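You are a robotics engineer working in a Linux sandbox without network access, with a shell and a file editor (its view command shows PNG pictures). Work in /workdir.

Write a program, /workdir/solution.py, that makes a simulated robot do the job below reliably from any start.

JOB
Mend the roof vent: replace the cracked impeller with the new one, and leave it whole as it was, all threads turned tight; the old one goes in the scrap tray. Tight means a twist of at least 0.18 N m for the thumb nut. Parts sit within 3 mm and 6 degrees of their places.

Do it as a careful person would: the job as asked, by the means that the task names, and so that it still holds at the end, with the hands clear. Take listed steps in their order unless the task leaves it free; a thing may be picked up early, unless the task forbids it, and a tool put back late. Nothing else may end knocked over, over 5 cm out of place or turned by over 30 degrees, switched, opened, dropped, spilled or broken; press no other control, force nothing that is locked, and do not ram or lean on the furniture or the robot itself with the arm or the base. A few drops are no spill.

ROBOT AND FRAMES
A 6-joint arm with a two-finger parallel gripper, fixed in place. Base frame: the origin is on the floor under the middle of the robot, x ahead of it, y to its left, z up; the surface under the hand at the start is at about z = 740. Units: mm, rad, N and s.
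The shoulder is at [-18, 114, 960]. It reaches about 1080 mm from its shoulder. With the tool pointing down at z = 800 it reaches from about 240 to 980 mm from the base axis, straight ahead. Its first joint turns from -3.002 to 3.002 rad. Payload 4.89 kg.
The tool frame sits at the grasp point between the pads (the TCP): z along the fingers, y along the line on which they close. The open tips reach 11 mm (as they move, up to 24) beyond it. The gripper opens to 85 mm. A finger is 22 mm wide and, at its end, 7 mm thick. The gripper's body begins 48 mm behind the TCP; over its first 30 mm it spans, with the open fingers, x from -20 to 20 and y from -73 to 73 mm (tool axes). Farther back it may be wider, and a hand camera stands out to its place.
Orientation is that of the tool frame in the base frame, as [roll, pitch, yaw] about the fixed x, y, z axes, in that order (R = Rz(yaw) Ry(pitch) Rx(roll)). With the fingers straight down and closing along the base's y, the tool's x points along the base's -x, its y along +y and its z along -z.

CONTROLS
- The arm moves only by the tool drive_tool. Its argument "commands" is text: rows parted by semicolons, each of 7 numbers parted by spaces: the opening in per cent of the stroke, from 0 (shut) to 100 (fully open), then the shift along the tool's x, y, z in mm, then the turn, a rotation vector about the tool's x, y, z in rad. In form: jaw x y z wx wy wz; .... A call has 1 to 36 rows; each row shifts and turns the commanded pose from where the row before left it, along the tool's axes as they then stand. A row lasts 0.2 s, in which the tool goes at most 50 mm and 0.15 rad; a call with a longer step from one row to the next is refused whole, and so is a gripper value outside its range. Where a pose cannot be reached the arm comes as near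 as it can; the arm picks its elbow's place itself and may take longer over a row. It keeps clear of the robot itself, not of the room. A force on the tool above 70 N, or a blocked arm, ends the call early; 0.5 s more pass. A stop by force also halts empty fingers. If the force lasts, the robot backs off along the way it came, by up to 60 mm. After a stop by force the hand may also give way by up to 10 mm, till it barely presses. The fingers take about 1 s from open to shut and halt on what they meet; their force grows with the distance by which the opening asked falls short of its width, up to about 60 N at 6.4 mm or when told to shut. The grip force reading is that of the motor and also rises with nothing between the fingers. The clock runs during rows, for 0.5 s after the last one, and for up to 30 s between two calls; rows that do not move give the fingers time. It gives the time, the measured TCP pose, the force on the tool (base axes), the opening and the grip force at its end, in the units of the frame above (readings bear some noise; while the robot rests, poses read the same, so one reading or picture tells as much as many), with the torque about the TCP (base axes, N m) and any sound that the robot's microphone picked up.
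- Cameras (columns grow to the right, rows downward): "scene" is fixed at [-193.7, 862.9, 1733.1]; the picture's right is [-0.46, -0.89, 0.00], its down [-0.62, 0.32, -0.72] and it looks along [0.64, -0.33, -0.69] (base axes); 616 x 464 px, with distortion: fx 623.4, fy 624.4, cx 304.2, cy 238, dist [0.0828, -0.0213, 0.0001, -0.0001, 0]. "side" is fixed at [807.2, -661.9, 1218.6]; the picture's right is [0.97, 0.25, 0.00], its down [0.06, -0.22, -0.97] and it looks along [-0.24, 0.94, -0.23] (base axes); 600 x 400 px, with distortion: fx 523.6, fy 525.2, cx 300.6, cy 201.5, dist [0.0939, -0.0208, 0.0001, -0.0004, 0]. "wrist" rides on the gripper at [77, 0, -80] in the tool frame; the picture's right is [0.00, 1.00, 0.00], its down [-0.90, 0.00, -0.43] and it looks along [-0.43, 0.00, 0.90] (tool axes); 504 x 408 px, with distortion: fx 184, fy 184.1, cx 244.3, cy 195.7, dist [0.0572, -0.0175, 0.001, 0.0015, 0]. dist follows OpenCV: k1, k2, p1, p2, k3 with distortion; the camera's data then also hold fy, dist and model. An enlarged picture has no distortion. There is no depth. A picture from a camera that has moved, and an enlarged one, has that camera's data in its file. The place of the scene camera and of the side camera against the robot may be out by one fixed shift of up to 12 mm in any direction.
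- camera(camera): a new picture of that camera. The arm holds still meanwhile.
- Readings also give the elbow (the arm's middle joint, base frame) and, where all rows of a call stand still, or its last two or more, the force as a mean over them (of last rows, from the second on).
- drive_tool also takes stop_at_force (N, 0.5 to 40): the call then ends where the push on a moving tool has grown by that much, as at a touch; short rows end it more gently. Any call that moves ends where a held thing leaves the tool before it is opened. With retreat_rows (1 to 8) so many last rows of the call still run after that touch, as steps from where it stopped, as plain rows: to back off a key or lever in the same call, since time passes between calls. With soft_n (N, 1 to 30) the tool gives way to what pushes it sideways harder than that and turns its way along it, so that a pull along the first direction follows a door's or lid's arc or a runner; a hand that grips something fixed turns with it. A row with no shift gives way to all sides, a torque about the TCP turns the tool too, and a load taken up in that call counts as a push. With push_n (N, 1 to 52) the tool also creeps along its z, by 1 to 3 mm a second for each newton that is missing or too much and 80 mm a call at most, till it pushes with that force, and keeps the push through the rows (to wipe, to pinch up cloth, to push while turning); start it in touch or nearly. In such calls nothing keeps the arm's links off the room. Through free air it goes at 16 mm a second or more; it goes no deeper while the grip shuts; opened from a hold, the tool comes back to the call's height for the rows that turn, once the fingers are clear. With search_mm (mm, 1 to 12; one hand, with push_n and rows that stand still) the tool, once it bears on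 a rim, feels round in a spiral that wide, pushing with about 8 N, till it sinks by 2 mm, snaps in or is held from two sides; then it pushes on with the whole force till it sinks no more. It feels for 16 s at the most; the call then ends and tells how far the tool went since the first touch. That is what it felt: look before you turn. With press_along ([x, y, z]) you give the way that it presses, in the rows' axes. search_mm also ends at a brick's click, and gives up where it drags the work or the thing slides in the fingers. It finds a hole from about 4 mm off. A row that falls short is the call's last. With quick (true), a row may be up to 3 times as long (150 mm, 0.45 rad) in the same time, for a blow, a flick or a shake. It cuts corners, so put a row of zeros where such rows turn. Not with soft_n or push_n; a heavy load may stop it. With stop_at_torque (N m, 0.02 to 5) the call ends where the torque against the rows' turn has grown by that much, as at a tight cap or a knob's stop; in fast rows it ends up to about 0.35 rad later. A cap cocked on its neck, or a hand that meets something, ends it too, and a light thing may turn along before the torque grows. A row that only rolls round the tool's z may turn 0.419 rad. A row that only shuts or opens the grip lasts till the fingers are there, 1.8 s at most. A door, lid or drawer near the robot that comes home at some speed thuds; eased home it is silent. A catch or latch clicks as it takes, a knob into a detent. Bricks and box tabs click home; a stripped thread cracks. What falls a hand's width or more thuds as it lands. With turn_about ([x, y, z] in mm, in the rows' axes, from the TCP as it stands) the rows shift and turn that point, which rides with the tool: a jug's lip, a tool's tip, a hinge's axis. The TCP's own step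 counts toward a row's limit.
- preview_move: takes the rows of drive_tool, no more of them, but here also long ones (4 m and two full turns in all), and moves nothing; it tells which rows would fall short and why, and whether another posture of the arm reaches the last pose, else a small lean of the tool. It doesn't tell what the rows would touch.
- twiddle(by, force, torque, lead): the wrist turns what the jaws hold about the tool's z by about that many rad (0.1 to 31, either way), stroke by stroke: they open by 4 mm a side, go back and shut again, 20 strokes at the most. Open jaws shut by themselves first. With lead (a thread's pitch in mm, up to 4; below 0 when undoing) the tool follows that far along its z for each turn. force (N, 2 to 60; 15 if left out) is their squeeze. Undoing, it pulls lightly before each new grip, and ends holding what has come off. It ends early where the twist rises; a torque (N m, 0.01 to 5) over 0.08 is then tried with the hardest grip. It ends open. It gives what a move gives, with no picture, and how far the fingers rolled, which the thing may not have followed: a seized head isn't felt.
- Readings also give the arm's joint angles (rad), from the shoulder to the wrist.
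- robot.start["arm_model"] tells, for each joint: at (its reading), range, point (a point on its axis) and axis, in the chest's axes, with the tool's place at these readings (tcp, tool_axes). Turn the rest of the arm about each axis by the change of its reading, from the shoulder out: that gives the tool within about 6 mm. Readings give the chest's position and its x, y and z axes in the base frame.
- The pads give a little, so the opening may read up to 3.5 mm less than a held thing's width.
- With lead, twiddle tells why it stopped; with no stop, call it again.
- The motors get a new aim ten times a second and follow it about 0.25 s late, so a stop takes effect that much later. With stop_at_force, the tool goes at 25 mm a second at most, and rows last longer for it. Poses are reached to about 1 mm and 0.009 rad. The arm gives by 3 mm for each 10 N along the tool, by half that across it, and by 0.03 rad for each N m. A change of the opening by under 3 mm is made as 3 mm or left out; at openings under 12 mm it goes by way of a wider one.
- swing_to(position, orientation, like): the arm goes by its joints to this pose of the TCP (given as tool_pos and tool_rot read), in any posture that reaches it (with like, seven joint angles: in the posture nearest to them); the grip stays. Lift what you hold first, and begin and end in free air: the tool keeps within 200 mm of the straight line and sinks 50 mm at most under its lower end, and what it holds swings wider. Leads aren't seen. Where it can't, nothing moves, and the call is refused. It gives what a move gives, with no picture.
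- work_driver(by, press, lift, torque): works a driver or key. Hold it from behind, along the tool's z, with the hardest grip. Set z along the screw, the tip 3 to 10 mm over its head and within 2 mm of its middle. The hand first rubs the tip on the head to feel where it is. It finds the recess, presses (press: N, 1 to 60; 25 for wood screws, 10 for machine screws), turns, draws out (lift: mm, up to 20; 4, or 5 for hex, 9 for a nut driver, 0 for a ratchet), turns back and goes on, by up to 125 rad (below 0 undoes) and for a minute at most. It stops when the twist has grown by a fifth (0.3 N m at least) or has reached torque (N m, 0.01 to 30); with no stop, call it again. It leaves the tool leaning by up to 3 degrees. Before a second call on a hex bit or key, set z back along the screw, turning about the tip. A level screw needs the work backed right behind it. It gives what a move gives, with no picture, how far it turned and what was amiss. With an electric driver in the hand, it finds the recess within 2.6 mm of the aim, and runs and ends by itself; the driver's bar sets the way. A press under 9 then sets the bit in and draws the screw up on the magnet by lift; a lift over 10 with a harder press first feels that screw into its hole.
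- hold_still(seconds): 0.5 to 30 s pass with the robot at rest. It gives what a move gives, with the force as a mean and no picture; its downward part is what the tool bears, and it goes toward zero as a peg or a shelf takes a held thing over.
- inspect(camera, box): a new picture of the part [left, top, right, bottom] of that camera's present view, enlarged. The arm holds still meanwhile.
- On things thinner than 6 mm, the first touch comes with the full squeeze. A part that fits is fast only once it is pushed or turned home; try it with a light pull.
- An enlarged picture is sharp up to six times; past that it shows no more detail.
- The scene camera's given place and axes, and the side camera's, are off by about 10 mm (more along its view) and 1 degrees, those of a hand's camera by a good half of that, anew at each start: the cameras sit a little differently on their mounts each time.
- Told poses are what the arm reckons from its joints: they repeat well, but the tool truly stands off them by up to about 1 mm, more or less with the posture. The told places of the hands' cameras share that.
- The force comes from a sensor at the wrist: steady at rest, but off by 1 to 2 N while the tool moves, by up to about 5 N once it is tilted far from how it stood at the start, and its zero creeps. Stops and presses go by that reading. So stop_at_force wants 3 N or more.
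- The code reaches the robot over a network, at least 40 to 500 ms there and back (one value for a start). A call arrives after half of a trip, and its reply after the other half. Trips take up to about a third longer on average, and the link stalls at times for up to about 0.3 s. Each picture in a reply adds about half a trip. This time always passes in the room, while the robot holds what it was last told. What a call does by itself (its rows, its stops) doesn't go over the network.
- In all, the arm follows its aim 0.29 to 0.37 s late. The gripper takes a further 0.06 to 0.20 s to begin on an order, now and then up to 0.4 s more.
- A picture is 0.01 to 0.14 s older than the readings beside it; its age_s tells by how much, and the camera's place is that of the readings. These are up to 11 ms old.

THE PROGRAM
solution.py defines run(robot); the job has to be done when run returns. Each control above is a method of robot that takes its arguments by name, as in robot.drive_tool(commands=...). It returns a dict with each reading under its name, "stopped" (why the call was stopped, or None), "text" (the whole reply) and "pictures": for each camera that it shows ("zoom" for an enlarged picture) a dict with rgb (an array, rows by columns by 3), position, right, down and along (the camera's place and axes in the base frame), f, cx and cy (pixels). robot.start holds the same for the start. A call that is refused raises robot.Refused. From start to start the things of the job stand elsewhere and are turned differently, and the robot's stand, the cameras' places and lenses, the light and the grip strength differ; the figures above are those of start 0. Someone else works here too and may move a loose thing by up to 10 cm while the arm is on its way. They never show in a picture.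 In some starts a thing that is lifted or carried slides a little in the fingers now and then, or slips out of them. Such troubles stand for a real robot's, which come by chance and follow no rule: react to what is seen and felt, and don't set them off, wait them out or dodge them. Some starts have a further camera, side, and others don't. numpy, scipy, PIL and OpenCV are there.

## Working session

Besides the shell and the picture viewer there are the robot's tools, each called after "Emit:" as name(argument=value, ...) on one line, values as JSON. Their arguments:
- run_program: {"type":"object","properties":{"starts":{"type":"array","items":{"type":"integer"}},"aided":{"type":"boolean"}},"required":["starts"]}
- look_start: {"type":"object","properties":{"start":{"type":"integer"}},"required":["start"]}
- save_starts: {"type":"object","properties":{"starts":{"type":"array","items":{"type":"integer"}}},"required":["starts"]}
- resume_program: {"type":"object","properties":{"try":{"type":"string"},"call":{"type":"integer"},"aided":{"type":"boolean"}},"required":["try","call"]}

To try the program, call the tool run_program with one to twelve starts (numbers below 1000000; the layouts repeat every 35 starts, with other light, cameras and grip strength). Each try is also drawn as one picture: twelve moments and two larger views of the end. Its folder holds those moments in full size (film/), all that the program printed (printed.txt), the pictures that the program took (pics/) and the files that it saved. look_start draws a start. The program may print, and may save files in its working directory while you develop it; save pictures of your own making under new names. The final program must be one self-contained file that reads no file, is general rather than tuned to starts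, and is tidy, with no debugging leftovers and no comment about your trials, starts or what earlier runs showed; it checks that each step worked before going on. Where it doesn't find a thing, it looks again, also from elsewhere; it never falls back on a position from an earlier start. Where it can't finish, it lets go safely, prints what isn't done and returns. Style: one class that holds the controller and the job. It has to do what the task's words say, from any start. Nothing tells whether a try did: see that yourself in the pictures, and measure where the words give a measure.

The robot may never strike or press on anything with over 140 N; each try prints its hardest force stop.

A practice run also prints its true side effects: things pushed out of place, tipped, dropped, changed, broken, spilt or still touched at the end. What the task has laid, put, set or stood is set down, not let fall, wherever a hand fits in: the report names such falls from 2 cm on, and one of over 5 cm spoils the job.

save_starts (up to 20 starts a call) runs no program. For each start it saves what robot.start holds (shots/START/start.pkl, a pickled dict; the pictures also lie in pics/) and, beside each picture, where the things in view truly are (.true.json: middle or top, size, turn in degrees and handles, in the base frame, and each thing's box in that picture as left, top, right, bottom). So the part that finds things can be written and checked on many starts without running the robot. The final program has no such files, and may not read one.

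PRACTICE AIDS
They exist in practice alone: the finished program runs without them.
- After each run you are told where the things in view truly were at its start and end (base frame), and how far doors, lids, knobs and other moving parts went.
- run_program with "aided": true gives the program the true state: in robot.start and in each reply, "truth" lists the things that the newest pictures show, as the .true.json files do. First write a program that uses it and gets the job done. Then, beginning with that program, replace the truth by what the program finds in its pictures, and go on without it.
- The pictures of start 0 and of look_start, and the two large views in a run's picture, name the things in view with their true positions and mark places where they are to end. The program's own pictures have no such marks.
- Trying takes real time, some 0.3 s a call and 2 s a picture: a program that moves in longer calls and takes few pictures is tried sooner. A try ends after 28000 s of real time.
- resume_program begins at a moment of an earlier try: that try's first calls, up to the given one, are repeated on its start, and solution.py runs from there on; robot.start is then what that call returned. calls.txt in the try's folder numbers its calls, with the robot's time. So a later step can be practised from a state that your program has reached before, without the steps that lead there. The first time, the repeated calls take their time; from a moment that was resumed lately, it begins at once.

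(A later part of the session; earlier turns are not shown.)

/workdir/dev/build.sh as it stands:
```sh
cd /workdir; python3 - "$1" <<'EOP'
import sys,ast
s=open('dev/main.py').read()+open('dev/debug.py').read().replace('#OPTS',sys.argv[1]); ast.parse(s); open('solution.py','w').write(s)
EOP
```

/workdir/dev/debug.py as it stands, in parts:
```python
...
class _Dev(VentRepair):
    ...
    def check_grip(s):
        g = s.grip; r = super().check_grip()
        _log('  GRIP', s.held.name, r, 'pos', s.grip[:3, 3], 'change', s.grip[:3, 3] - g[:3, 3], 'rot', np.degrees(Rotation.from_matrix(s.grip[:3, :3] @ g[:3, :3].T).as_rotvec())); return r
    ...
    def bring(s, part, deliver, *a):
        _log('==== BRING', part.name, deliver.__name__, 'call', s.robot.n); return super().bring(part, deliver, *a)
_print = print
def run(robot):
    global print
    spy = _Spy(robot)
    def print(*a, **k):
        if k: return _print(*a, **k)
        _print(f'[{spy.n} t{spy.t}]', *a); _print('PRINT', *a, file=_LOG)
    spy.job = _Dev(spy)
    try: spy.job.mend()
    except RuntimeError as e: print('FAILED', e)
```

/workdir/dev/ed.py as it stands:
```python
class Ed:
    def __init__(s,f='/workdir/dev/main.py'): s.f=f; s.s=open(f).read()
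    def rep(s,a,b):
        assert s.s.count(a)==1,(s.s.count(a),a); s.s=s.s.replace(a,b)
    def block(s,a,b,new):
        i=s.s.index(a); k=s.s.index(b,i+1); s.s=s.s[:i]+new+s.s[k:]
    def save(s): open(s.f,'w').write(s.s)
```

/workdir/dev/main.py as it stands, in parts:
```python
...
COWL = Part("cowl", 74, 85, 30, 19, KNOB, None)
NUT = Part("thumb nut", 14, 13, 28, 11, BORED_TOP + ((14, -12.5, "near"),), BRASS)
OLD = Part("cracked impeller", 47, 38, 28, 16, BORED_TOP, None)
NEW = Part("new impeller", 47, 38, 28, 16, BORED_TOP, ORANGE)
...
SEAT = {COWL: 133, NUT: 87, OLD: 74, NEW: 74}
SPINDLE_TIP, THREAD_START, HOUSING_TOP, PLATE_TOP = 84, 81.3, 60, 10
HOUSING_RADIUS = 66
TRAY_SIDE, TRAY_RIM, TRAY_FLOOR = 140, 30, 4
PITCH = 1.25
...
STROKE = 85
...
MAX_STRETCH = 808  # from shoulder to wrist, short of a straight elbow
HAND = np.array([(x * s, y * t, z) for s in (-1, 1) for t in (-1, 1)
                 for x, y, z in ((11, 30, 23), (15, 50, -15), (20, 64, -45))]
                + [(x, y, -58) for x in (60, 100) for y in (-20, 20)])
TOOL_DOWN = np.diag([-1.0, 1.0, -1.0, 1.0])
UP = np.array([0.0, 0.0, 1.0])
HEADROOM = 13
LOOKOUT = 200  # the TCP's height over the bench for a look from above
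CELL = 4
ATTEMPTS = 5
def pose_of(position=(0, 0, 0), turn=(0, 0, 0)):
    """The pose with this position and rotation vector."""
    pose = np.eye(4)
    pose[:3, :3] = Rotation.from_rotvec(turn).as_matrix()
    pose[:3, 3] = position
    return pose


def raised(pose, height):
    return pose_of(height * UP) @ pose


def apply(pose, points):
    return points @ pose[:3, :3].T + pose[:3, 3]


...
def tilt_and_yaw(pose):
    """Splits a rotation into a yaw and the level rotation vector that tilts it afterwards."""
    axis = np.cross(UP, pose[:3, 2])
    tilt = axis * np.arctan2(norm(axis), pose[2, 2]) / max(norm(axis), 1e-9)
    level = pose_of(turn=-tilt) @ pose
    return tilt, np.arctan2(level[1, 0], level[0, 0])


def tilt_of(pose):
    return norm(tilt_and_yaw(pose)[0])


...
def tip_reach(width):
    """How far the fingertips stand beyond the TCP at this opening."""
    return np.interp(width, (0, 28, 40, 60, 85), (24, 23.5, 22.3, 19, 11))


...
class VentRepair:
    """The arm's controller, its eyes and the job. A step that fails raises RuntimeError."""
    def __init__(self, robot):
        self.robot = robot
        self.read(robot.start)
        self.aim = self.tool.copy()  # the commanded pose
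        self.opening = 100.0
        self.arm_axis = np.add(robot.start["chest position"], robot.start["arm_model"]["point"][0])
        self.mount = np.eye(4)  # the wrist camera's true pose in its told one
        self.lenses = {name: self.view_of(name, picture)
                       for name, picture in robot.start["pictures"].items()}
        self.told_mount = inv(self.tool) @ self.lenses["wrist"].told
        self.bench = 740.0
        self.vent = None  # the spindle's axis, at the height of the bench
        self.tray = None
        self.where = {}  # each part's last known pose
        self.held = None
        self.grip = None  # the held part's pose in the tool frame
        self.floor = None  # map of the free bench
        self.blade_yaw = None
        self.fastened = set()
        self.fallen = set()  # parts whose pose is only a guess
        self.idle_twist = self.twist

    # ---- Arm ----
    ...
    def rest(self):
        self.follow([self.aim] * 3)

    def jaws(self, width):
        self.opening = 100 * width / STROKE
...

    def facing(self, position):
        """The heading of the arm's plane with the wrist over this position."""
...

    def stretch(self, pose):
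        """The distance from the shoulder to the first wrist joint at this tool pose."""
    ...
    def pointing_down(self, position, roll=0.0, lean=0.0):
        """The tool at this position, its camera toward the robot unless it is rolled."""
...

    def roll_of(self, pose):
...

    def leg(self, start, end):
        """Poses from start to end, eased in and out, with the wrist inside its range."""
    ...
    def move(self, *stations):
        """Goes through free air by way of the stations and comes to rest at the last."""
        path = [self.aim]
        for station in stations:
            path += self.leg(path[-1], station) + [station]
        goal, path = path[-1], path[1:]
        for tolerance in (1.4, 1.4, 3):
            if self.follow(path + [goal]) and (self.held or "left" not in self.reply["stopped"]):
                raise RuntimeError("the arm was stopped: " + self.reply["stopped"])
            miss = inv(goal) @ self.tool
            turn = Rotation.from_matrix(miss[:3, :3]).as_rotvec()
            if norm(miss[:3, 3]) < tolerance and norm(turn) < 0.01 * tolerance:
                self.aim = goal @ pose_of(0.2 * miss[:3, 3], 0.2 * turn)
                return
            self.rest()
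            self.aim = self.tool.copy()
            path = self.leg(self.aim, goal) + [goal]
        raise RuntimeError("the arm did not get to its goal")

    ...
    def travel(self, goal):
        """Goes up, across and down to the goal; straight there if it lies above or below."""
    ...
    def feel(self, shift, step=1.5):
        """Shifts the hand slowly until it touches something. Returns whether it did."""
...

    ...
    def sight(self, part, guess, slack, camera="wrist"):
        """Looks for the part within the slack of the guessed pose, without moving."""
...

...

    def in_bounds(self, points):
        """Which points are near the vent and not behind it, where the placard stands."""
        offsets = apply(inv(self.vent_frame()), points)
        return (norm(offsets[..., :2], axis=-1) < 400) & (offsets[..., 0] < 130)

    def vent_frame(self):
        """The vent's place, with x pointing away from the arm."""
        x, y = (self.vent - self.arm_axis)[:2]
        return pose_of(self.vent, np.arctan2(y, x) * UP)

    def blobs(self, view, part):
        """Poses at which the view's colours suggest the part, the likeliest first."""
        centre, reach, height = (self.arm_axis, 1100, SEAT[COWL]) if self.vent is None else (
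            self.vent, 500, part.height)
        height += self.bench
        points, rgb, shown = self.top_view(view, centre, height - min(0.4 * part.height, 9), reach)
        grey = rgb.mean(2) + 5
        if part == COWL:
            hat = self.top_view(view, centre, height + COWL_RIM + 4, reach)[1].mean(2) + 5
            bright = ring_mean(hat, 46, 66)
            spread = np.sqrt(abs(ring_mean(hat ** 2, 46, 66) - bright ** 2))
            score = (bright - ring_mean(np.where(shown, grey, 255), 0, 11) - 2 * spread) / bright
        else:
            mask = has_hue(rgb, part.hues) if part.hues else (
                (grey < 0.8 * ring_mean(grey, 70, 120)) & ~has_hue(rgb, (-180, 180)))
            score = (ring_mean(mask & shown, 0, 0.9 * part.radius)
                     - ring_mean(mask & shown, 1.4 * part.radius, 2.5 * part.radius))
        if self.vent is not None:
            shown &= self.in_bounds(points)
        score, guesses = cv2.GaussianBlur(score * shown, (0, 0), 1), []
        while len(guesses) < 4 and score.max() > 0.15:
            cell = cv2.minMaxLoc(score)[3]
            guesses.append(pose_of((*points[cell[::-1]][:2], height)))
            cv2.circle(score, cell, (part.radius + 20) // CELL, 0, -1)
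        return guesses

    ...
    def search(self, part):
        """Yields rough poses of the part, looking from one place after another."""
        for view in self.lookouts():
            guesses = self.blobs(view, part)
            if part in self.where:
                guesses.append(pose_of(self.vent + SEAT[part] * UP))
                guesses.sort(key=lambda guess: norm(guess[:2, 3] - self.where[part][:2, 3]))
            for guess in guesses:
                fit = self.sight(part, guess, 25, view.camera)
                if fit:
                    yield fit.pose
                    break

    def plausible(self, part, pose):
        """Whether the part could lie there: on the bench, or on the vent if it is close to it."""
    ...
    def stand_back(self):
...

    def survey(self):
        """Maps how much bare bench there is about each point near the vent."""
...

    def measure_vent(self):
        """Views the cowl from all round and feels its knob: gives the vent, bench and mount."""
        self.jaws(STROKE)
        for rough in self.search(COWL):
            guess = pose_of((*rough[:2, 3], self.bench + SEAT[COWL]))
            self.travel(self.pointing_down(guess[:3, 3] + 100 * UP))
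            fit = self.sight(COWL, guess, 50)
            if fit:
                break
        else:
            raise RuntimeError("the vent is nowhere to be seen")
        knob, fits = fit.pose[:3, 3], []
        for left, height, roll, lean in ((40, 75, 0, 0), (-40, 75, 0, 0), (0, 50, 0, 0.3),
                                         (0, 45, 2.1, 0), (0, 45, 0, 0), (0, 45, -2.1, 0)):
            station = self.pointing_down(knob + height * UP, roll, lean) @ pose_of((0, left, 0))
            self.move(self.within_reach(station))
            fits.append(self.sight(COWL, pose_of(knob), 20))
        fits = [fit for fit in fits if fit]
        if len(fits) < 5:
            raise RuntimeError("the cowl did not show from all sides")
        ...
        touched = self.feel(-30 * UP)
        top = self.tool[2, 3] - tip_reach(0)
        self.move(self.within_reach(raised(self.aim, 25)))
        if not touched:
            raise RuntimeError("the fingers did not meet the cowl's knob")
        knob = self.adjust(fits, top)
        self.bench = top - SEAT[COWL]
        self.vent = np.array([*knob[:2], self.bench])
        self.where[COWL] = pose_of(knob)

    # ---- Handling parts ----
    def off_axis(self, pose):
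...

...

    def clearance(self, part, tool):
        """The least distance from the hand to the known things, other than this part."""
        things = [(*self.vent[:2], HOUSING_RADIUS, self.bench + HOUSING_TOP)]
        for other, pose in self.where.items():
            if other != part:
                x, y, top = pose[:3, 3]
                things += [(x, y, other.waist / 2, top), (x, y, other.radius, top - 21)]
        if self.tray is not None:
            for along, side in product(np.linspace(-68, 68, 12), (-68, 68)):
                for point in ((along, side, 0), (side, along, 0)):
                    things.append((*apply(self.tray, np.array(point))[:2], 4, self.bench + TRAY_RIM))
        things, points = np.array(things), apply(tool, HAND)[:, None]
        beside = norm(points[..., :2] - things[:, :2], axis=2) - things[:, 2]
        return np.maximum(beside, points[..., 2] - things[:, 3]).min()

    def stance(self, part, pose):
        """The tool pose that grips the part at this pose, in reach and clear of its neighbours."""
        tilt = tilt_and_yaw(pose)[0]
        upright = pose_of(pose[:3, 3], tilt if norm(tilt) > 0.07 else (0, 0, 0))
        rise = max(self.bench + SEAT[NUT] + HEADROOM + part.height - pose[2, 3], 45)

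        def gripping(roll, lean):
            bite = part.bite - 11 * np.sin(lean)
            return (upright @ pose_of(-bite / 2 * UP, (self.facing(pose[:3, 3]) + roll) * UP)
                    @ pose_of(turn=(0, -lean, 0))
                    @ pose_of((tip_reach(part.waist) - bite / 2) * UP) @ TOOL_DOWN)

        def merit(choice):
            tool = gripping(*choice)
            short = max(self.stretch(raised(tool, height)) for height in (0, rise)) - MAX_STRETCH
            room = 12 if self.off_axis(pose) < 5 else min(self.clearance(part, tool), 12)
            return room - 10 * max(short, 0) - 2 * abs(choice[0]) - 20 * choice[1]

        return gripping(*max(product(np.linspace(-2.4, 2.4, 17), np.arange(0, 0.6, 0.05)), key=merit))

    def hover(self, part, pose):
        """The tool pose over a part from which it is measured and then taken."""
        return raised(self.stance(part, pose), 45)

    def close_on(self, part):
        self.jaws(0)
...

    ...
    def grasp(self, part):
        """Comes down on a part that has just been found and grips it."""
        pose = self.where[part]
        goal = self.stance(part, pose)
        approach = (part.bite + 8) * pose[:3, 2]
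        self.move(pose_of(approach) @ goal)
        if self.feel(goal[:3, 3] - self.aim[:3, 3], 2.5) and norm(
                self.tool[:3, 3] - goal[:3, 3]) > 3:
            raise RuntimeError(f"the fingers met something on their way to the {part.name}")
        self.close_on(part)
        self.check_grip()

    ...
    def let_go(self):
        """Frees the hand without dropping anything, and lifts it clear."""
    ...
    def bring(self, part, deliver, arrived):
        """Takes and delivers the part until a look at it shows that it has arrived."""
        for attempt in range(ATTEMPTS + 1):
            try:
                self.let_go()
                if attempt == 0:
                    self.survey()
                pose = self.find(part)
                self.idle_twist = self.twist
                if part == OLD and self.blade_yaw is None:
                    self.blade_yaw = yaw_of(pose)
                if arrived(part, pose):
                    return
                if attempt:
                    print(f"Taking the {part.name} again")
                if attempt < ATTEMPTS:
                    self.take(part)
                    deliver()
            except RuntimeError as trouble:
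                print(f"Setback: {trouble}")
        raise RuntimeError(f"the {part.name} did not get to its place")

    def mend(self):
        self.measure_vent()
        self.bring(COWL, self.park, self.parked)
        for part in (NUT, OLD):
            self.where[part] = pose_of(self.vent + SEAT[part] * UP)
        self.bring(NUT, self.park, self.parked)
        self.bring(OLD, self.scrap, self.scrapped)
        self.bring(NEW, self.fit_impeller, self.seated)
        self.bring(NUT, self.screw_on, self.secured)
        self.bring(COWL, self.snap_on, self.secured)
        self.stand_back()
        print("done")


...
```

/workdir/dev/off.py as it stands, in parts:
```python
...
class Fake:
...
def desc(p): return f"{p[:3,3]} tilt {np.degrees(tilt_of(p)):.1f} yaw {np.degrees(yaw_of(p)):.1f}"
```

View /tmp/a.png

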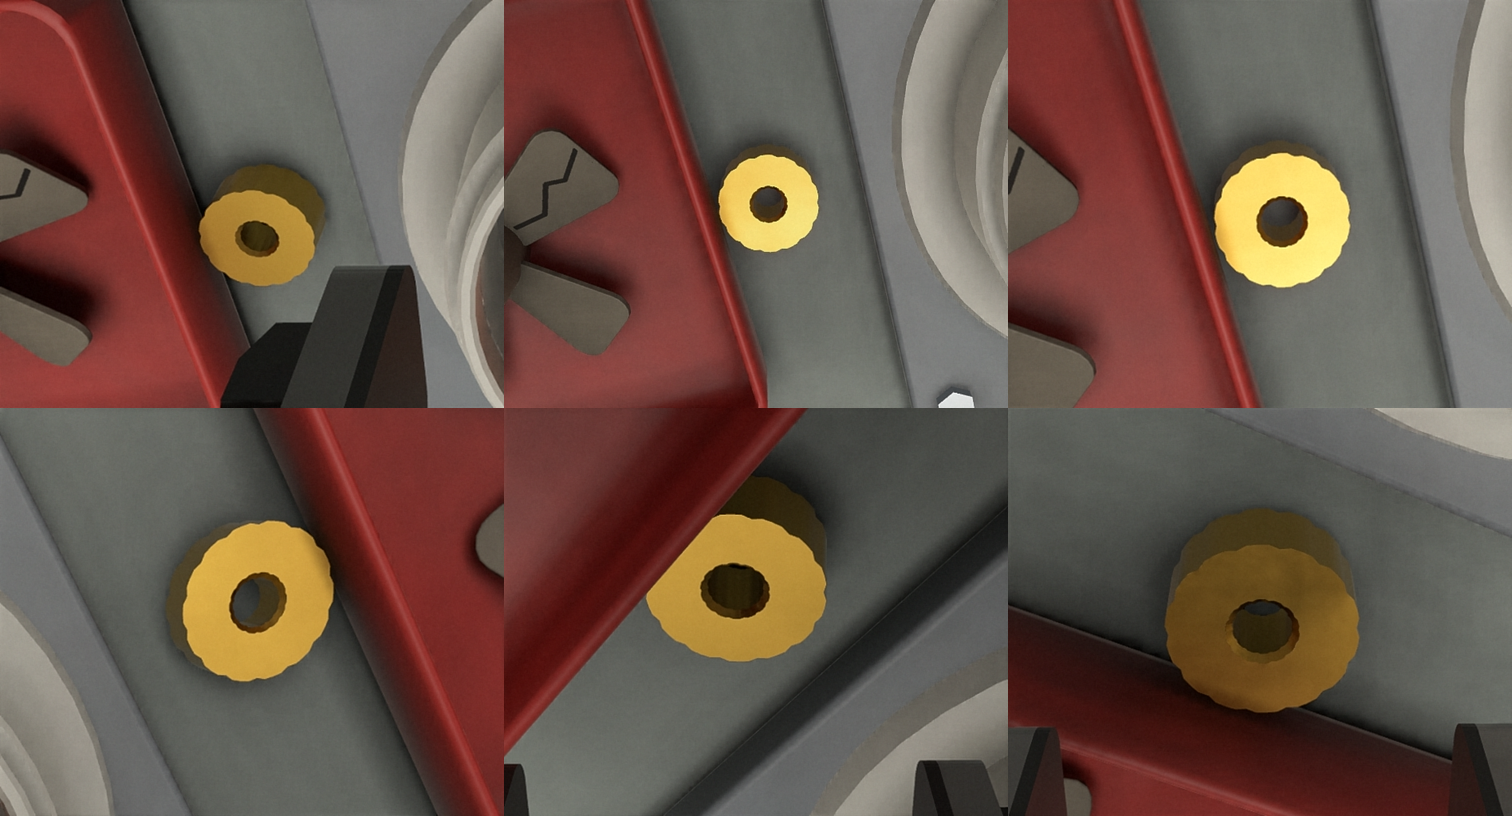

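```bash
cd /workdir/dev; cat > e3.py <<'E'
from ed import Ed
e=Ed()
e.block("HAND = np.array(","TOOL_DOWN =",'''HAND = np.array([(x * wide, y * long, z)  # the fingers with the gap between them, and the body
                 for wide, long, z in ((11, 30, 23), (11, 38, 4), (15, 50, -15), (20, 64, -45),
                                       (42, 45, -85), (45, 45, -160), (65, 65, -240))
                 for x in np.linspace(-1, 1, 5) for y in np.linspace(-1, 1, 11)]
                + [(x, y, -58) for x in (60, 80, 100) for y in (-20, 0, 20)])
''')
e.rep("HOUSING_RADIUS = 66\n","HOUSING_RADIUS, HOUSING_WALL = 66, 6\n")
e.rep("""        self.robot = robot
""","""        self.robot = robot
        self.troubles = RuntimeError, robot.Refused
""")
e.rep("""            self.rest()
            self.aim = self.tool.copy()
            path = self.leg(self.aim, goal) + [goal]
""","""            if norm(self.reply["wrist_force"]) > 10:
                raise RuntimeError("the hand met something on its way")
            self.rest()
            self.aim = self.tool.copy()
            path = self.leg(self.aim, goal) + [goal]
""")
e.block("    def in_bounds(","    def vent_frame(",'''    def in_bounds(self, points):
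        """Which points are in reach, near the vent and not behind it, where the placard stands."""
        distance = norm((points - self.arm_axis)[..., :2], axis=-1)
        in_reach = (distance > 280) & (distance < 1050)
        if self.vent is None:
            return in_reach
        offsets = apply(inv(self.vent_frame()), points)
        return in_reach & (norm(offsets[..., :2], axis=-1) < 400) & (offsets[..., 0] < 130)

''')
e.rep("""        if self.vent is not None:
            shown &= self.in_bounds(points)
        score, guesses = cv2.GaussianBlur(score * shown, (0, 0), 1), []
""","""        score, guesses = cv2.GaussianBlur(score * shown * self.in_bounds(points), (0, 0), 1), []
""")
e.rep("""                if fit:
                    yield fit.pose
                    break
""","""                if fit and self.in_bounds(fit.pose[:3, 3]):
                    yield fit.pose
                    break
""")
e.block("    def measure_vent(self):","        knob, fits = fit.pose",'''    def find_vent(self):
        for rough in self.search(COWL):
            try:
                return self.measure_vent(pose_of((*rough[:2, 3], self.bench + SEAT[COWL])))
            except self.troubles as trouble:
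                print(f"Setback: {trouble}")
                self.rise()
        raise RuntimeError("the vent is nowhere to be seen")

    def measure_vent(self, guess):
        """Views the cowl from all round and feels its knob: gives the vent, bench and mount."""
        self.jaws(STROKE)
        self.travel(self.pointing_down(guess[:3, 3] + 100 * UP))
        fit = self.sight(COWL, guess, 50)
        if not fit or tilt_of(fit.pose) > 0.3:
            raise RuntimeError("the cowl is not where it seemed to be")
''')
e.block("    def clearance(","    def hover(",'''    def clearance(self, part, tool):
        """The least distance from the hand to the known things, other than this part."""
        points = apply(tool, HAND)

        def distance(centre):
            return norm(points[:, :2] - centre[:2], axis=1)

        # Each thing is given by how far the points lie beside it and by the height of its top.
        things = [(abs(distance(self.vent) - HOUSING_RADIUS + HOUSING_WALL / 2) - HOUSING_WALL / 2,
                   self.bench + HOUSING_TOP), (distance(self.vent) - 4, self.bench + SPINDLE_TIP)]
        for other, pose in self.where.items():
            if other != part:
                beside, top = distance(pose[:3, 3]), pose[2, 3]
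                things += [(beside - other.waist / 2, top), (beside - other.radius, top - 21)]
        things += [(distance(snag) - 8, snag[2]) for snag in self.snags]
        if self.tray is not None:
            square = abs(apply(inv(self.tray), points)[:, :2]).max(1)
            things.append((abs(square - TRAY_SIDE / 2 + 2) - 3, self.bench + TRAY_RIM))
        return min(np.maximum(beside, points[:, 2] - top).min() for beside, top in things)

    def stance(self, part, pose):
        """The tool pose that grips the part at this pose, in reach and clear of its neighbours."""
        tilt = tilt_and_yaw(pose)[0]
        upright = pose_of(pose[:3, 3], tilt if norm(tilt) > 0.07 else (0, 0, 0))
        rise = max(self.bench + SEAT[NUT] + HEADROOM + part.height - pose[2, 3], 45)

        def awkwardness(choice):
            return np.abs(choice) @ (2, 20, 0.4)

        best, best_merit = None, -np.inf
        for choice in sorted(product(np.linspace(-2.4, 2.4, 33), np.arange(0, 0.6, 0.05), (0, -5, 5)),
                             key=awkwardness):
            if ROOM - awkwardness(choice) <= best_merit:
                break
            roll, lean, aside = choice
            bite = part.bite - 11 * np.sin(lean)
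            tool = (upright @ pose_of(-bite / 2 * UP, (self.facing(pose[:3, 3]) + roll) * UP)
                    @ pose_of((aside, 0, 0), (0, -lean, 0))
                    @ pose_of((tip_reach(part.waist) - bite / 2) * UP) @ TOOL_DOWN)
            short = max(self.stretch(raised(tool, height)) for height in (0, rise)) - MAX_STRETCH
            room = ROOM if self.off_axis(pose) < 5 else min(self.clearance(part, tool), ROOM)
            merit = room + 2 * min(room - 3, 0) - 10 * max(short, 0) - awkwardness(choice)
            if merit > best_merit:
                best, best_merit = tool, merit
        return best

''')
e.rep("HEADROOM = 13\n","HEADROOM, ROOM = 13, 12  # the gaps wanted under a load and beside the hand\n")
e.rep("        self.fallen = set()  # parts whose pose is only a guess\n","        self.fallen = set()  # parts whose pose is only a guess\n        self.snags = []  # where the fingertips have met something\n")
e.block("        approach = (part.bite + 8)","        self.close_on(part)\n        self.check_grip()",'''        self.move(pose_of(45 * pose[:3, 2]) @ goal)
        if self.feel(goal[:3, 3] - self.aim[:3, 3], 3) and norm(self.tool[:3, 3] - goal[:3, 3]) > 3:
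            self.snags += [apply(self.tool, np.array([0, side * (self.width / 2 + 4), 22]))
                           for side in (-1, 1)]
            raise RuntimeError(f"the fingers met something on their way to the {part.name}")
''')
e.rep("            except RuntimeError as trouble:\n                print(f\"Setback: {trouble}\")\n        raise RuntimeError(f\"the {part.name} did not","            except self.troubles as trouble:\n                print(f\"Setback: {trouble}\")\n        raise RuntimeError(f\"the {part.name} did not")
e.rep("""                if attempt == 0:
                    self.survey()
""","""                if attempt == 0:
                    self.snags = []
                    self.survey()
""")
e.block("    def mend(self):","def run(robot)",'''    def withdraw(self):
        """Ends with the hand empty and clear of the work."""
        for _ in range(ATTEMPTS):
            try:
                self.let_go()
                if self.vent is not None:
                    self.stand_back()
                return
            except self.troubles as trouble:
                print(f"Setback: {trouble}")

    def mend(self):
        steps = [("take the cowl off", COWL, self.park, self.parked),
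                 ("take the thumb nut off", NUT, self.park, self.parked),
                 ("scrap the cracked impeller", OLD, self.scrap, self.scrapped),
                 ("fit the new impeller", NEW, self.fit_impeller, self.seated),
                 ("screw the thumb nut tight", NUT, self.screw_on, self.secured),
                 ("snap the cowl on", COWL, self.snap_on, self.secured)]
        try:
            self.find_vent()
            while steps:
                self.bring(*steps[0][1:])
                steps.pop(0)
            print("The vent is mended.")
        except self.troubles as trouble:
            print(f"Gave up: {trouble}. Not done: {', '.join(step[0] for step in steps)}.")
        self.withdraw()


''')
e.rep("""        self.where[COWL] = pose_of(knob)
""","""        self.where = {part: pose_of(self.vent + SEAT[part] * UP) for part in (COWL, NUT, OLD)}
""")
e.save()
d=Ed('/workdir/dev/debug.py')
d.rep("""    try: spy.job.mend()
    except RuntimeError as e: print('FAILED', e)""","    spy.job.mend()")
d.save()
E
python3 e3.py; sh build.sh ""; cat t5.py | head -40
```

```text
from off import *
for s in range(35):
    j=VentRepair(Fake(s)); v=j.lenses['scene']
    tr=[t for t in json.load(open(f'/workdir/shots/{s}/pics/000_scene.true.json'))['things'] if t['name']=='vent cowl']
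    b=j.blobs(v,COWL,j.arm_axis,1100)
    print(s,[int(norm(p[:2,3]-tr[0]['centre'][:2])) for p in b] if tr else None,end='; ')
```

```bash
cd /workdir/dev; sed -i 's/j.blobs(v,COWL,j.arm_axis,1100)/j.blobs(v,COWL)/' t5.py; cat off.py; python3 t5.py
```

```text
import sys,pickle,json,glob,time; sys.path.insert(0,'/workdir/dev')
import main as M; from main import *; from mont import mont
np.set_printoptions(precision=2, suppress=True, linewidth=200)
class Fake:
    def __init__(s,n): s.start=pickle.load(open(f'/workdir/shots/{n}/start.pkl','rb'))
def pic(f):
    d=json.load(open(f[:-4]+'.json')); d['rgb']=cv2.imread(f)[:,:,::-1]; return d
PARTS={p.name:p for p in (COWL,NUT,OLD,NEW)}
def loadm(f):
    d=pickle.load(open(f,'rb')); j=VentRepair(Fake(0)); vars(j).update(d['state']); j.held=PARTS.get(j.held)
    v=SimpleNamespace(**d['view']); v.rgb=cv2.imdecode(np.frombuffer(v.png,np.uint8),1); return j,j.with_edges(v),PARTS[d['part']],d
def draw(j,v,part,pose,txt=''):
    im=v.rgb[:,:,::-1].copy()
    if pose is not None:
        _,px,n=j.outline(v,part,pose); ok=np.isfinite(j.snap(v,px,n,1.5))
        for p,o in zip(px,ok): cv2.circle(im,tuple(np.round(p*16).astype(int)),14,(0,255,0) if o else (255,0,255),-1,cv2.LINE_AA,4)
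    cv2.putText(im,txt,(4,14),0,0.45,(0,255,255),1); return im
def desc(p): return f"{p[:3,3]} tilt {np.degrees(tilt_of(p)):.1f} yaw {np.degrees(yaw_of(p)):.1f}"Traceback (most recent call last):
  File "/workdir/dev/t5.py", line 3, in <module>
    j=VentRepair(Fake(s)); v=j.lenses['scene']
  File "/workdir/dev/main.py", line 141, in __init__
    self.troubles = RuntimeError, robot.Refused
                                  ^^^^^^^^^^^^^
AttributeError: 'Fake' object has no attribute 'Refused'
```

```bash
cd /workdir/dev; sed -i 's/^class Fake:/class Fake:\n    Refused=KeyError/' off.py; python3 t5.py; echo; python3 - <<'E'
import sys; sys.path.insert(0,'/workdir/dev')
from off import *
j=VentRepair(Fake(0)); j.vent=np.array([667,648,740.]); j.tray=pose_of((800,501,740),np.pi/4*UP); j.where={COWL:pose_of((529,463,825)),NEW:pose_of((667,648,814)),OLD:pose_of((800,501,782))}
for p in ((744,565,753),(673,404,753),(667+60,648-60,763),(667+30,648-30,770)):
    t=time.time(); g=j.stance(NUT,pose_of(p)); print(desc(g@TOOL_DOWN),j.roll_of(g),j.clearance(NUT,g),time.time()-t)
E
```

```text
0 [28, 233, 421, 362]; 1 [7, 132]; 2 [40, 161, 393]; 3 [16, 222, 933, 301]; 4 [16, 268, 455]; 5 [30, 186, 745]; 6 [0, 249, 728, 295]; 7 [315, 9, 738]; 8 [1, 147, 596]; 9 [20, 252, 975, 444]; 10 [25, 249]; 11 [33, 86, 945, 969]; 12 [28, 267, 803, 430]; 13 [300, 23, 547]; 14 [7, 511, 500]; 15 [15, 280, 857, 465]; 16 [7, 179]; 17 [38, 263]; 18 [19, 216, 438, 285]; 19 [4, 246, 488, 467]; 20 [34, 125, 336, 381]; 21 [14, 228, 488, 744]; 22 [16, 300, 843]; 23 [39, 232]; 24 [27]; 25 [4, 103]; 26 [7, 100]; 27 [11, 108]; 28 [15, 230, 419, 408]; 29 [17, 222, 500, 489]; 30 [21, 277, 515, 489]; 31 [8, 176]; 32 [30, 116]; 33 [7, 125]; 34 [16, 91]; 
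[740.53 568.6  765.5 ] tilt 0.0 yaw 134.0 1.7944431368086722 7.186358926938624 0.18837523460388184
[673.  404.  765.5] tilt 0.0 yaw 22.9 0.0 19.5 0.004415750503540039
[731.92 583.23 776.51] tilt 5.7 yaw 135.9 1.80758171139784 12.277862531331579 0.11732029914855957
[700.72 614.66 782.5 ] tilt 0.0 yaw -41.9 -1.3444439986384782 -10.563431799189672 0.32071566581726074
```

Emit:
run_program(starts=[24,26,27,29,30,31,32,33,34,35,36,37], aided=true)

```text
start 24: the program ran to its end; ended at 563 s after 287 calls; force stops 0; side effects: none; picture: runs/023_start24/film.png
truly, at the start (base frame, mm): new impeller middle [571.0, 699.0, 759.0], turned 153.0 degrees; vent cowl middle [704.0, 541.0, 831.0], turned -45.0 degrees; cracked impeller middle [705.0, 540.0, 795.0], turned -45.0 degrees; scrap top [831.0, 400.0, 744.0], turned -45.0 degrees
truly, at the end (base frame, mm): new impeller middle [702.0, 541.0, 795.0], turned 171.0 degrees; vent cowl middle [704.0, 541.0, 831.0], turned -45.0 degrees; cracked impeller middle [832.0, 396.0, 763.0], turned -57.0 degrees; scrap top [831.0, 400.0, 744.0], turned -45.0 degrees; scrap tray middle [831.0, 400.0, 755.0], turned -45.0 degrees
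[285 t558.9] The vent is mended.

start 26: the program ran to its end; ended at 640 s after 291 calls; force stops 0; side effects: none; picture: runs/023_start26/film.png
truly, at the start (base frame, mm): new impeller middle [526.0, 637.0, 759.0], turned 75.0 degrees; vent cowl middle [668.0, 506.0, 831.0], turned -45.0 degrees; cracked impeller middle [669.0, 505.0, 795.0], turned -45.0 degrees; scrap top [795.0, 364.0, 744.0], turned -45.0 degrees
truly, at the end (base frame, mm): new impeller middle [670.0, 507.0, 795.0], turned 30.0 degrees; vent cowl middle [668.0, 506.0, 831.0], turned -45.0 degrees; cracked impeller middle [797.0, 361.0, 763.0], turned -58.0 degrees; scrap top [795.0, 364.0, 744.0], turned -45.0 degrees; scrap tray middle [795.0, 364.0, 755.0], turned -45.0 degrees; leaflet middle [813.0, 719.0, 873.0], turned -30.0 degrees
[289 t634.6] The vent is mended.

start 27: the program ran to its end; ended at 521 s after 281 calls; force stops 0; side effects: none; picture: runs/023_start27/film.png
truly, at the start (base frame, mm): new impeller middle [521.0, 760.0, 759.0], turned 81.0 degrees; vent cowl middle [668.0, 647.0, 831.0], turned -45.0 degrees; cracked impeller middle [669.0, 646.0, 795.0], turned -45.0 degrees; scrap top [795.0, 506.0, 744.0], turned -45.0 degrees
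truly, at the end (base frame, mm): new impeller middle [668.0, 649.0, 795.0], turned 99.0 degrees; vent cowl middle [668.0, 647.0, 831.0], turned -45.0 degrees; cracked impeller middle [798.0, 502.0, 763.0], turned -57.0 degrees; scrap top [795.0, 506.0, 744.0], turned -45.0 degrees; scrap tray middle [795.0, 506.0, 755.0], turned -45.0 degrees; leaflet middle [853.0, 808.0, 873.0], turned -37.0 degrees; lock collar middle [863.0, 354.0, 748.0], turned -45.0 degrees
[279 t517.5] The vent is mended.

start 29: the program ran to its end; ended at 589 s after 294 calls; force stops 0; side effects: none; picture: runs/023_start29/film.png
truly, at the start (base frame, mm): new impeller middle [376.0, 518.0, 759.0], turned -133.0 degrees; vent cowl middle [562.0, 541.0, 831.0], turned -45.0 degrees; cracked impeller middle [563.0, 540.0, 795.0], turned -45.0 degrees; scrap top [689.0, 400.0, 744.0], turned -45.0 degrees
truly, at the end (base frame, mm): new impeller middle [562.0, 540.0, 795.0], turned -113.0 degrees; vent cowl middle [562.0, 541.0, 831.0], turned -45.0 degrees; cracked impeller middle [687.0, 400.0, 763.0], turned -56.0 degrees; scrap top [689.0, 400.0, 744.0], turned -45.0 degrees; scrap tray middle [689.0, 400.0, 755.0], turned -45.0 degrees; lock collar middle [757.0, 248.0, 748.0], turned -45.0 degrees
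[292 t584.3] The vent is mended.

start 30: the program ran to its end; ended at 636 s after 283 calls; force stops 0; side effects: none; picture: runs/023_start30/film.png
truly, at the start (base frame, mm): new impeller middle [418.0, 589.0, 759.0], turned 79.0 degrees; vent cowl middle [633.0, 541.0, 831.0], turned -45.0 degrees; cracked impeller middle [634.0, 540.0, 795.0], turned -45.0 degrees; scrap top [760.0, 400.0, 744.0], turned -45.0 degrees
truly, at the end (base frame, mm): new impeller middle [633.0, 542.0, 795.0], turned 99.0 degrees; vent cowl middle [633.0, 541.0, 831.0], turned -45.0 degrees; cracked impeller middle [763.0, 396.0, 763.0], turned -58.0 degrees; scrap top [760.0, 400.0, 744.0], turned -45.0 degrees; scrap tray middle [760.0, 400.0, 755.0], turned -45.0 degrees; leaflet middle [856.0, 652.0, 873.0], turned -32.0 degrees; lock collar middle [827.0, 247.0, 748.0], turned -45.0 degrees
[281 t631.1] The vent is mended.

start 31: the program ran to its end; ended at 580 s after 286 calls; force stops 0; side effects: none; picture: runs/023_start31/film.png
truly, at the start (base frame, mm): new impeller middle [410.0, 533.0, 759.0], turned -128.0 degrees; vent cowl middle [562.0, 612.0, 831.0], turned -45.0 degrees; cracked impeller middle [563.0, 611.0, 795.0], turned -45.0 degrees; scrap top [689.0, 470.0, 744.0], turned -45.0 degrees
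truly, at the end (base frame, mm): new impeller middle [562.0, 610.0, 795.0], turned -117.0 degrees; vent cowl middle [562.0, 612.0, 831.0], turned -45.0 degrees; cracked impeller middle [692.0, 467.0, 763.0], turned -59.0 degrees; scrap top [689.0, 470.0, 744.0], turned -45.0 degrees; scrap tray middle [689.0, 470.0, 755.0], turned -45.0 degrees; lock collar middle [757.0, 318.0, 748.0], turned -45.0 degrees
[284 t575.4] The vent is mended.

start 32: the program ran to its end; ended at 631 s after 311 calls; force stops 0; side effects: none; picture: runs/023_start32/film.png
truly, at the start (base frame, mm): new impeller middle [467.0, 646.0, 759.0], turned 117.0 degrees; vent cowl middle [668.0, 576.0, 831.0], turned -45.0 degrees; cracked impeller middle [669.0, 575.0, 795.0], turned -45.0 degrees; scrap top [795.0, 435.0, 744.0], turned -45.0 degrees
truly, at the end (base frame, mm): new impeller middle [668.0, 578.0, 795.0], turned 99.0 degrees; vent cowl middle [668.0, 576.0, 831.0], turned -53.0 degrees; cracked impeller middle [797.0, 432.0, 763.0], turned -56.0 degrees; scrap top [795.0, 435.0, 744.0], turned -45.0 degrees; scrap tray middle [795.0, 435.0, 755.0], turned -45.0 degrees
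[279 t573.4] Setback: the cowl slipped out of the fingers
[287 t586.1] Taking the cowl again
[309 t626.7] The vent is mended.

start 33: the program ran to its end; ended at 568 s after 288 calls; force stops 0; side effects: none; picture: runs/023_start33/film.png
truly, at the start (base frame, mm): new impeller middle [438.0, 734.0, 759.0], turned 28.0 degrees; vent cowl middle [598.0, 647.0, 831.0], turned -45.0 degrees; cracked impeller middle [598.0, 646.0, 795.0], turned -45.0 degrees; scrap top [725.0, 506.0, 744.0], turned -45.0 degrees; scrap tray middle [725.0, 506.0, 755.0], turned -45.0 degrees; lock collar middle [792.0, 354.0, 748.0], turned -45.0 degrees
truly, at the end (base frame, mm): new impeller middle [599.0, 648.0, 795.0], turned 27.0 degrees; vent cowl middle [598.0, 647.0, 831.0], turned -45.0 degrees; cracked impeller middle [726.0, 501.0, 763.0], turned -58.0 degrees; scrap top [725.0, 506.0, 744.0], turned -45.0 degrees; scrap tray middle [725.0, 506.0, 755.0], turned -45.0 degrees; lock collar middle [792.0, 354.0, 748.0], turned -45.0 degrees; leaflet middle [796.0, 810.0, 873.0], turned -28.0 degrees
[286 t563.3] The vent is mended.

start 34: the program ran to its end; ended at 531 s after 293 calls; force stops 0; side effects: none; picture: runs/023_start34/film.png
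truly, at the start (base frame, mm): new impeller middle [488.0, 707.0, 759.0], turned 69.0 degrees; vent cowl middle [598.0, 576.0, 831.0], turned -45.0 degrees; cracked impeller middle [598.0, 575.0, 795.0], turned -45.0 degrees; scrap top [725.0, 435.0, 744.0], turned -45.0 degrees
truly, at the end (base frame, mm): new impeller middle [599.0, 577.0, 795.0], turned 26.0 degrees; vent cowl middle [598.0, 576.0, 831.0], turned -45.0 degrees; cracked impeller middle [726.0, 431.0, 763.0], turned -58.0 degrees; scrap top [725.0, 435.0, 744.0], turned -45.0 degrees; scrap tray middle [725.0, 435.0, 755.0], turned -45.0 degrees; leaflet middle [706.0, 767.0, 873.0], turned -40.0 degrees; lock collar middle [792.0, 283.0, 748.0], turned -45.0 degrees
[291 t527.5] The vent is mended.

start 35: the program ran to its end; ended at 622 s after 281 calls; force stops 0; side effects: none; picture: runs/023_start35/film.png
truly, at the start (base frame, mm): new impeller middle [461.0, 475.0, 759.0], turned -95.0 degrees; vent cowl middle [597.0, 577.0, 831.0], turned -45.0 degrees; cracked impeller middle [598.0, 576.0, 795.0], turned -45.0 degrees; scrap top [725.0, 435.0, 744.0], turned -45.0 degrees
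truly, at the end (base frame, mm): new impeller middle [597.0, 575.0, 795.0], turned -117.0 degrees; vent cowl middle [597.0, 577.0, 831.0], turned -44.0 degrees; cracked impeller middle [727.0, 431.0, 763.0], turned -58.0 degrees; scrap top [725.0, 435.0, 744.0], turned -45.0 degrees; scrap tray middle [725.0, 435.0, 755.0], turned -45.0 degrees; leaflet middle [789.0, 722.0, 873.0], turned -51.0 degrees; lock collar middle [792.0, 283.0, 748.0], turned -45.0 degrees
[279 t617.4] The vent is mended.

start 36: the program ran to its end; ended at 544 s after 285 calls; force stops 0; side effects: none; picture: runs/023_start36/film.png
truly, at the start (base frame, mm): new impeller middle [357.0, 739.0, 759.0], turned -54.0 degrees; vent cowl middle [491.0, 612.0, 831.0], turned -45.0 degrees; cracked impeller middle [492.0, 611.0, 795.0], turned -45.0 degrees; scrap top [619.0, 470.0, 744.0], turned -45.0 degrees
truly, at the end (base frame, mm): new impeller middle [492.0, 611.0, 795.0], turned -45.0 degrees; vent cowl middle [491.0, 612.0, 831.0], turned -45.0 degrees; cracked impeller middle [621.0, 467.0, 763.0], turned -60.0 degrees; scrap top [619.0, 470.0, 744.0], turned -45.0 degrees; scrap tray middle [619.0, 470.0, 755.0], turned -45.0 degrees; lock collar middle [686.0, 318.0, 748.0], turned -45.0 degrees; lock collar middle [733.0, 365.0, 748.0], turned -45.0 degrees; leaflet middle [626.0, 832.0, 873.0], turned -47.0 degrees
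[283 t539.5] The vent is mended.

start 37: the program ran to its end; ended at 896 s after 518 calls; force stops 0; side effects: none; picture: runs/023_start37/film.png
truly, at the start (base frame, mm): new impeller middle [538.0, 726.0, 759.0], turned 45.0 degrees; vent cowl middle [703.0, 612.0, 831.0], turned -45.0 degrees; cracked impeller middle [704.0, 611.0, 795.0], turned -45.0 degrees; scrap top [831.0, 471.0, 744.0], turned -45.0 degrees
truly, at the end (base frame, mm): new impeller middle [704.0, 613.0, 795.0], turned 26.0 degrees; vent cowl middle [703.0, 612.0, 831.0], turned -45.0 degrees; cracked impeller middle [833.0, 467.0, 763.0], turned -56.0 degrees; scrap top [831.0, 471.0, 744.0], turned -45.0 degrees; scrap tray middle [831.0, 471.0, 755.0], turned -45.0 degrees; leaflet middle [930.0, 728.0, 873.0], turned -50.0 degrees; lock collar middle [898.0, 319.0, 748.0], turned -45.0 degrees
[127 t252.9] Setback: the thumb nut slipped out of the fingers
[241 t460.7] Setback: the thumb nut slipped out of the fingers
[276 t515.1] Taking the thumb nut again
[516 t891.1] The vent is mended.
```

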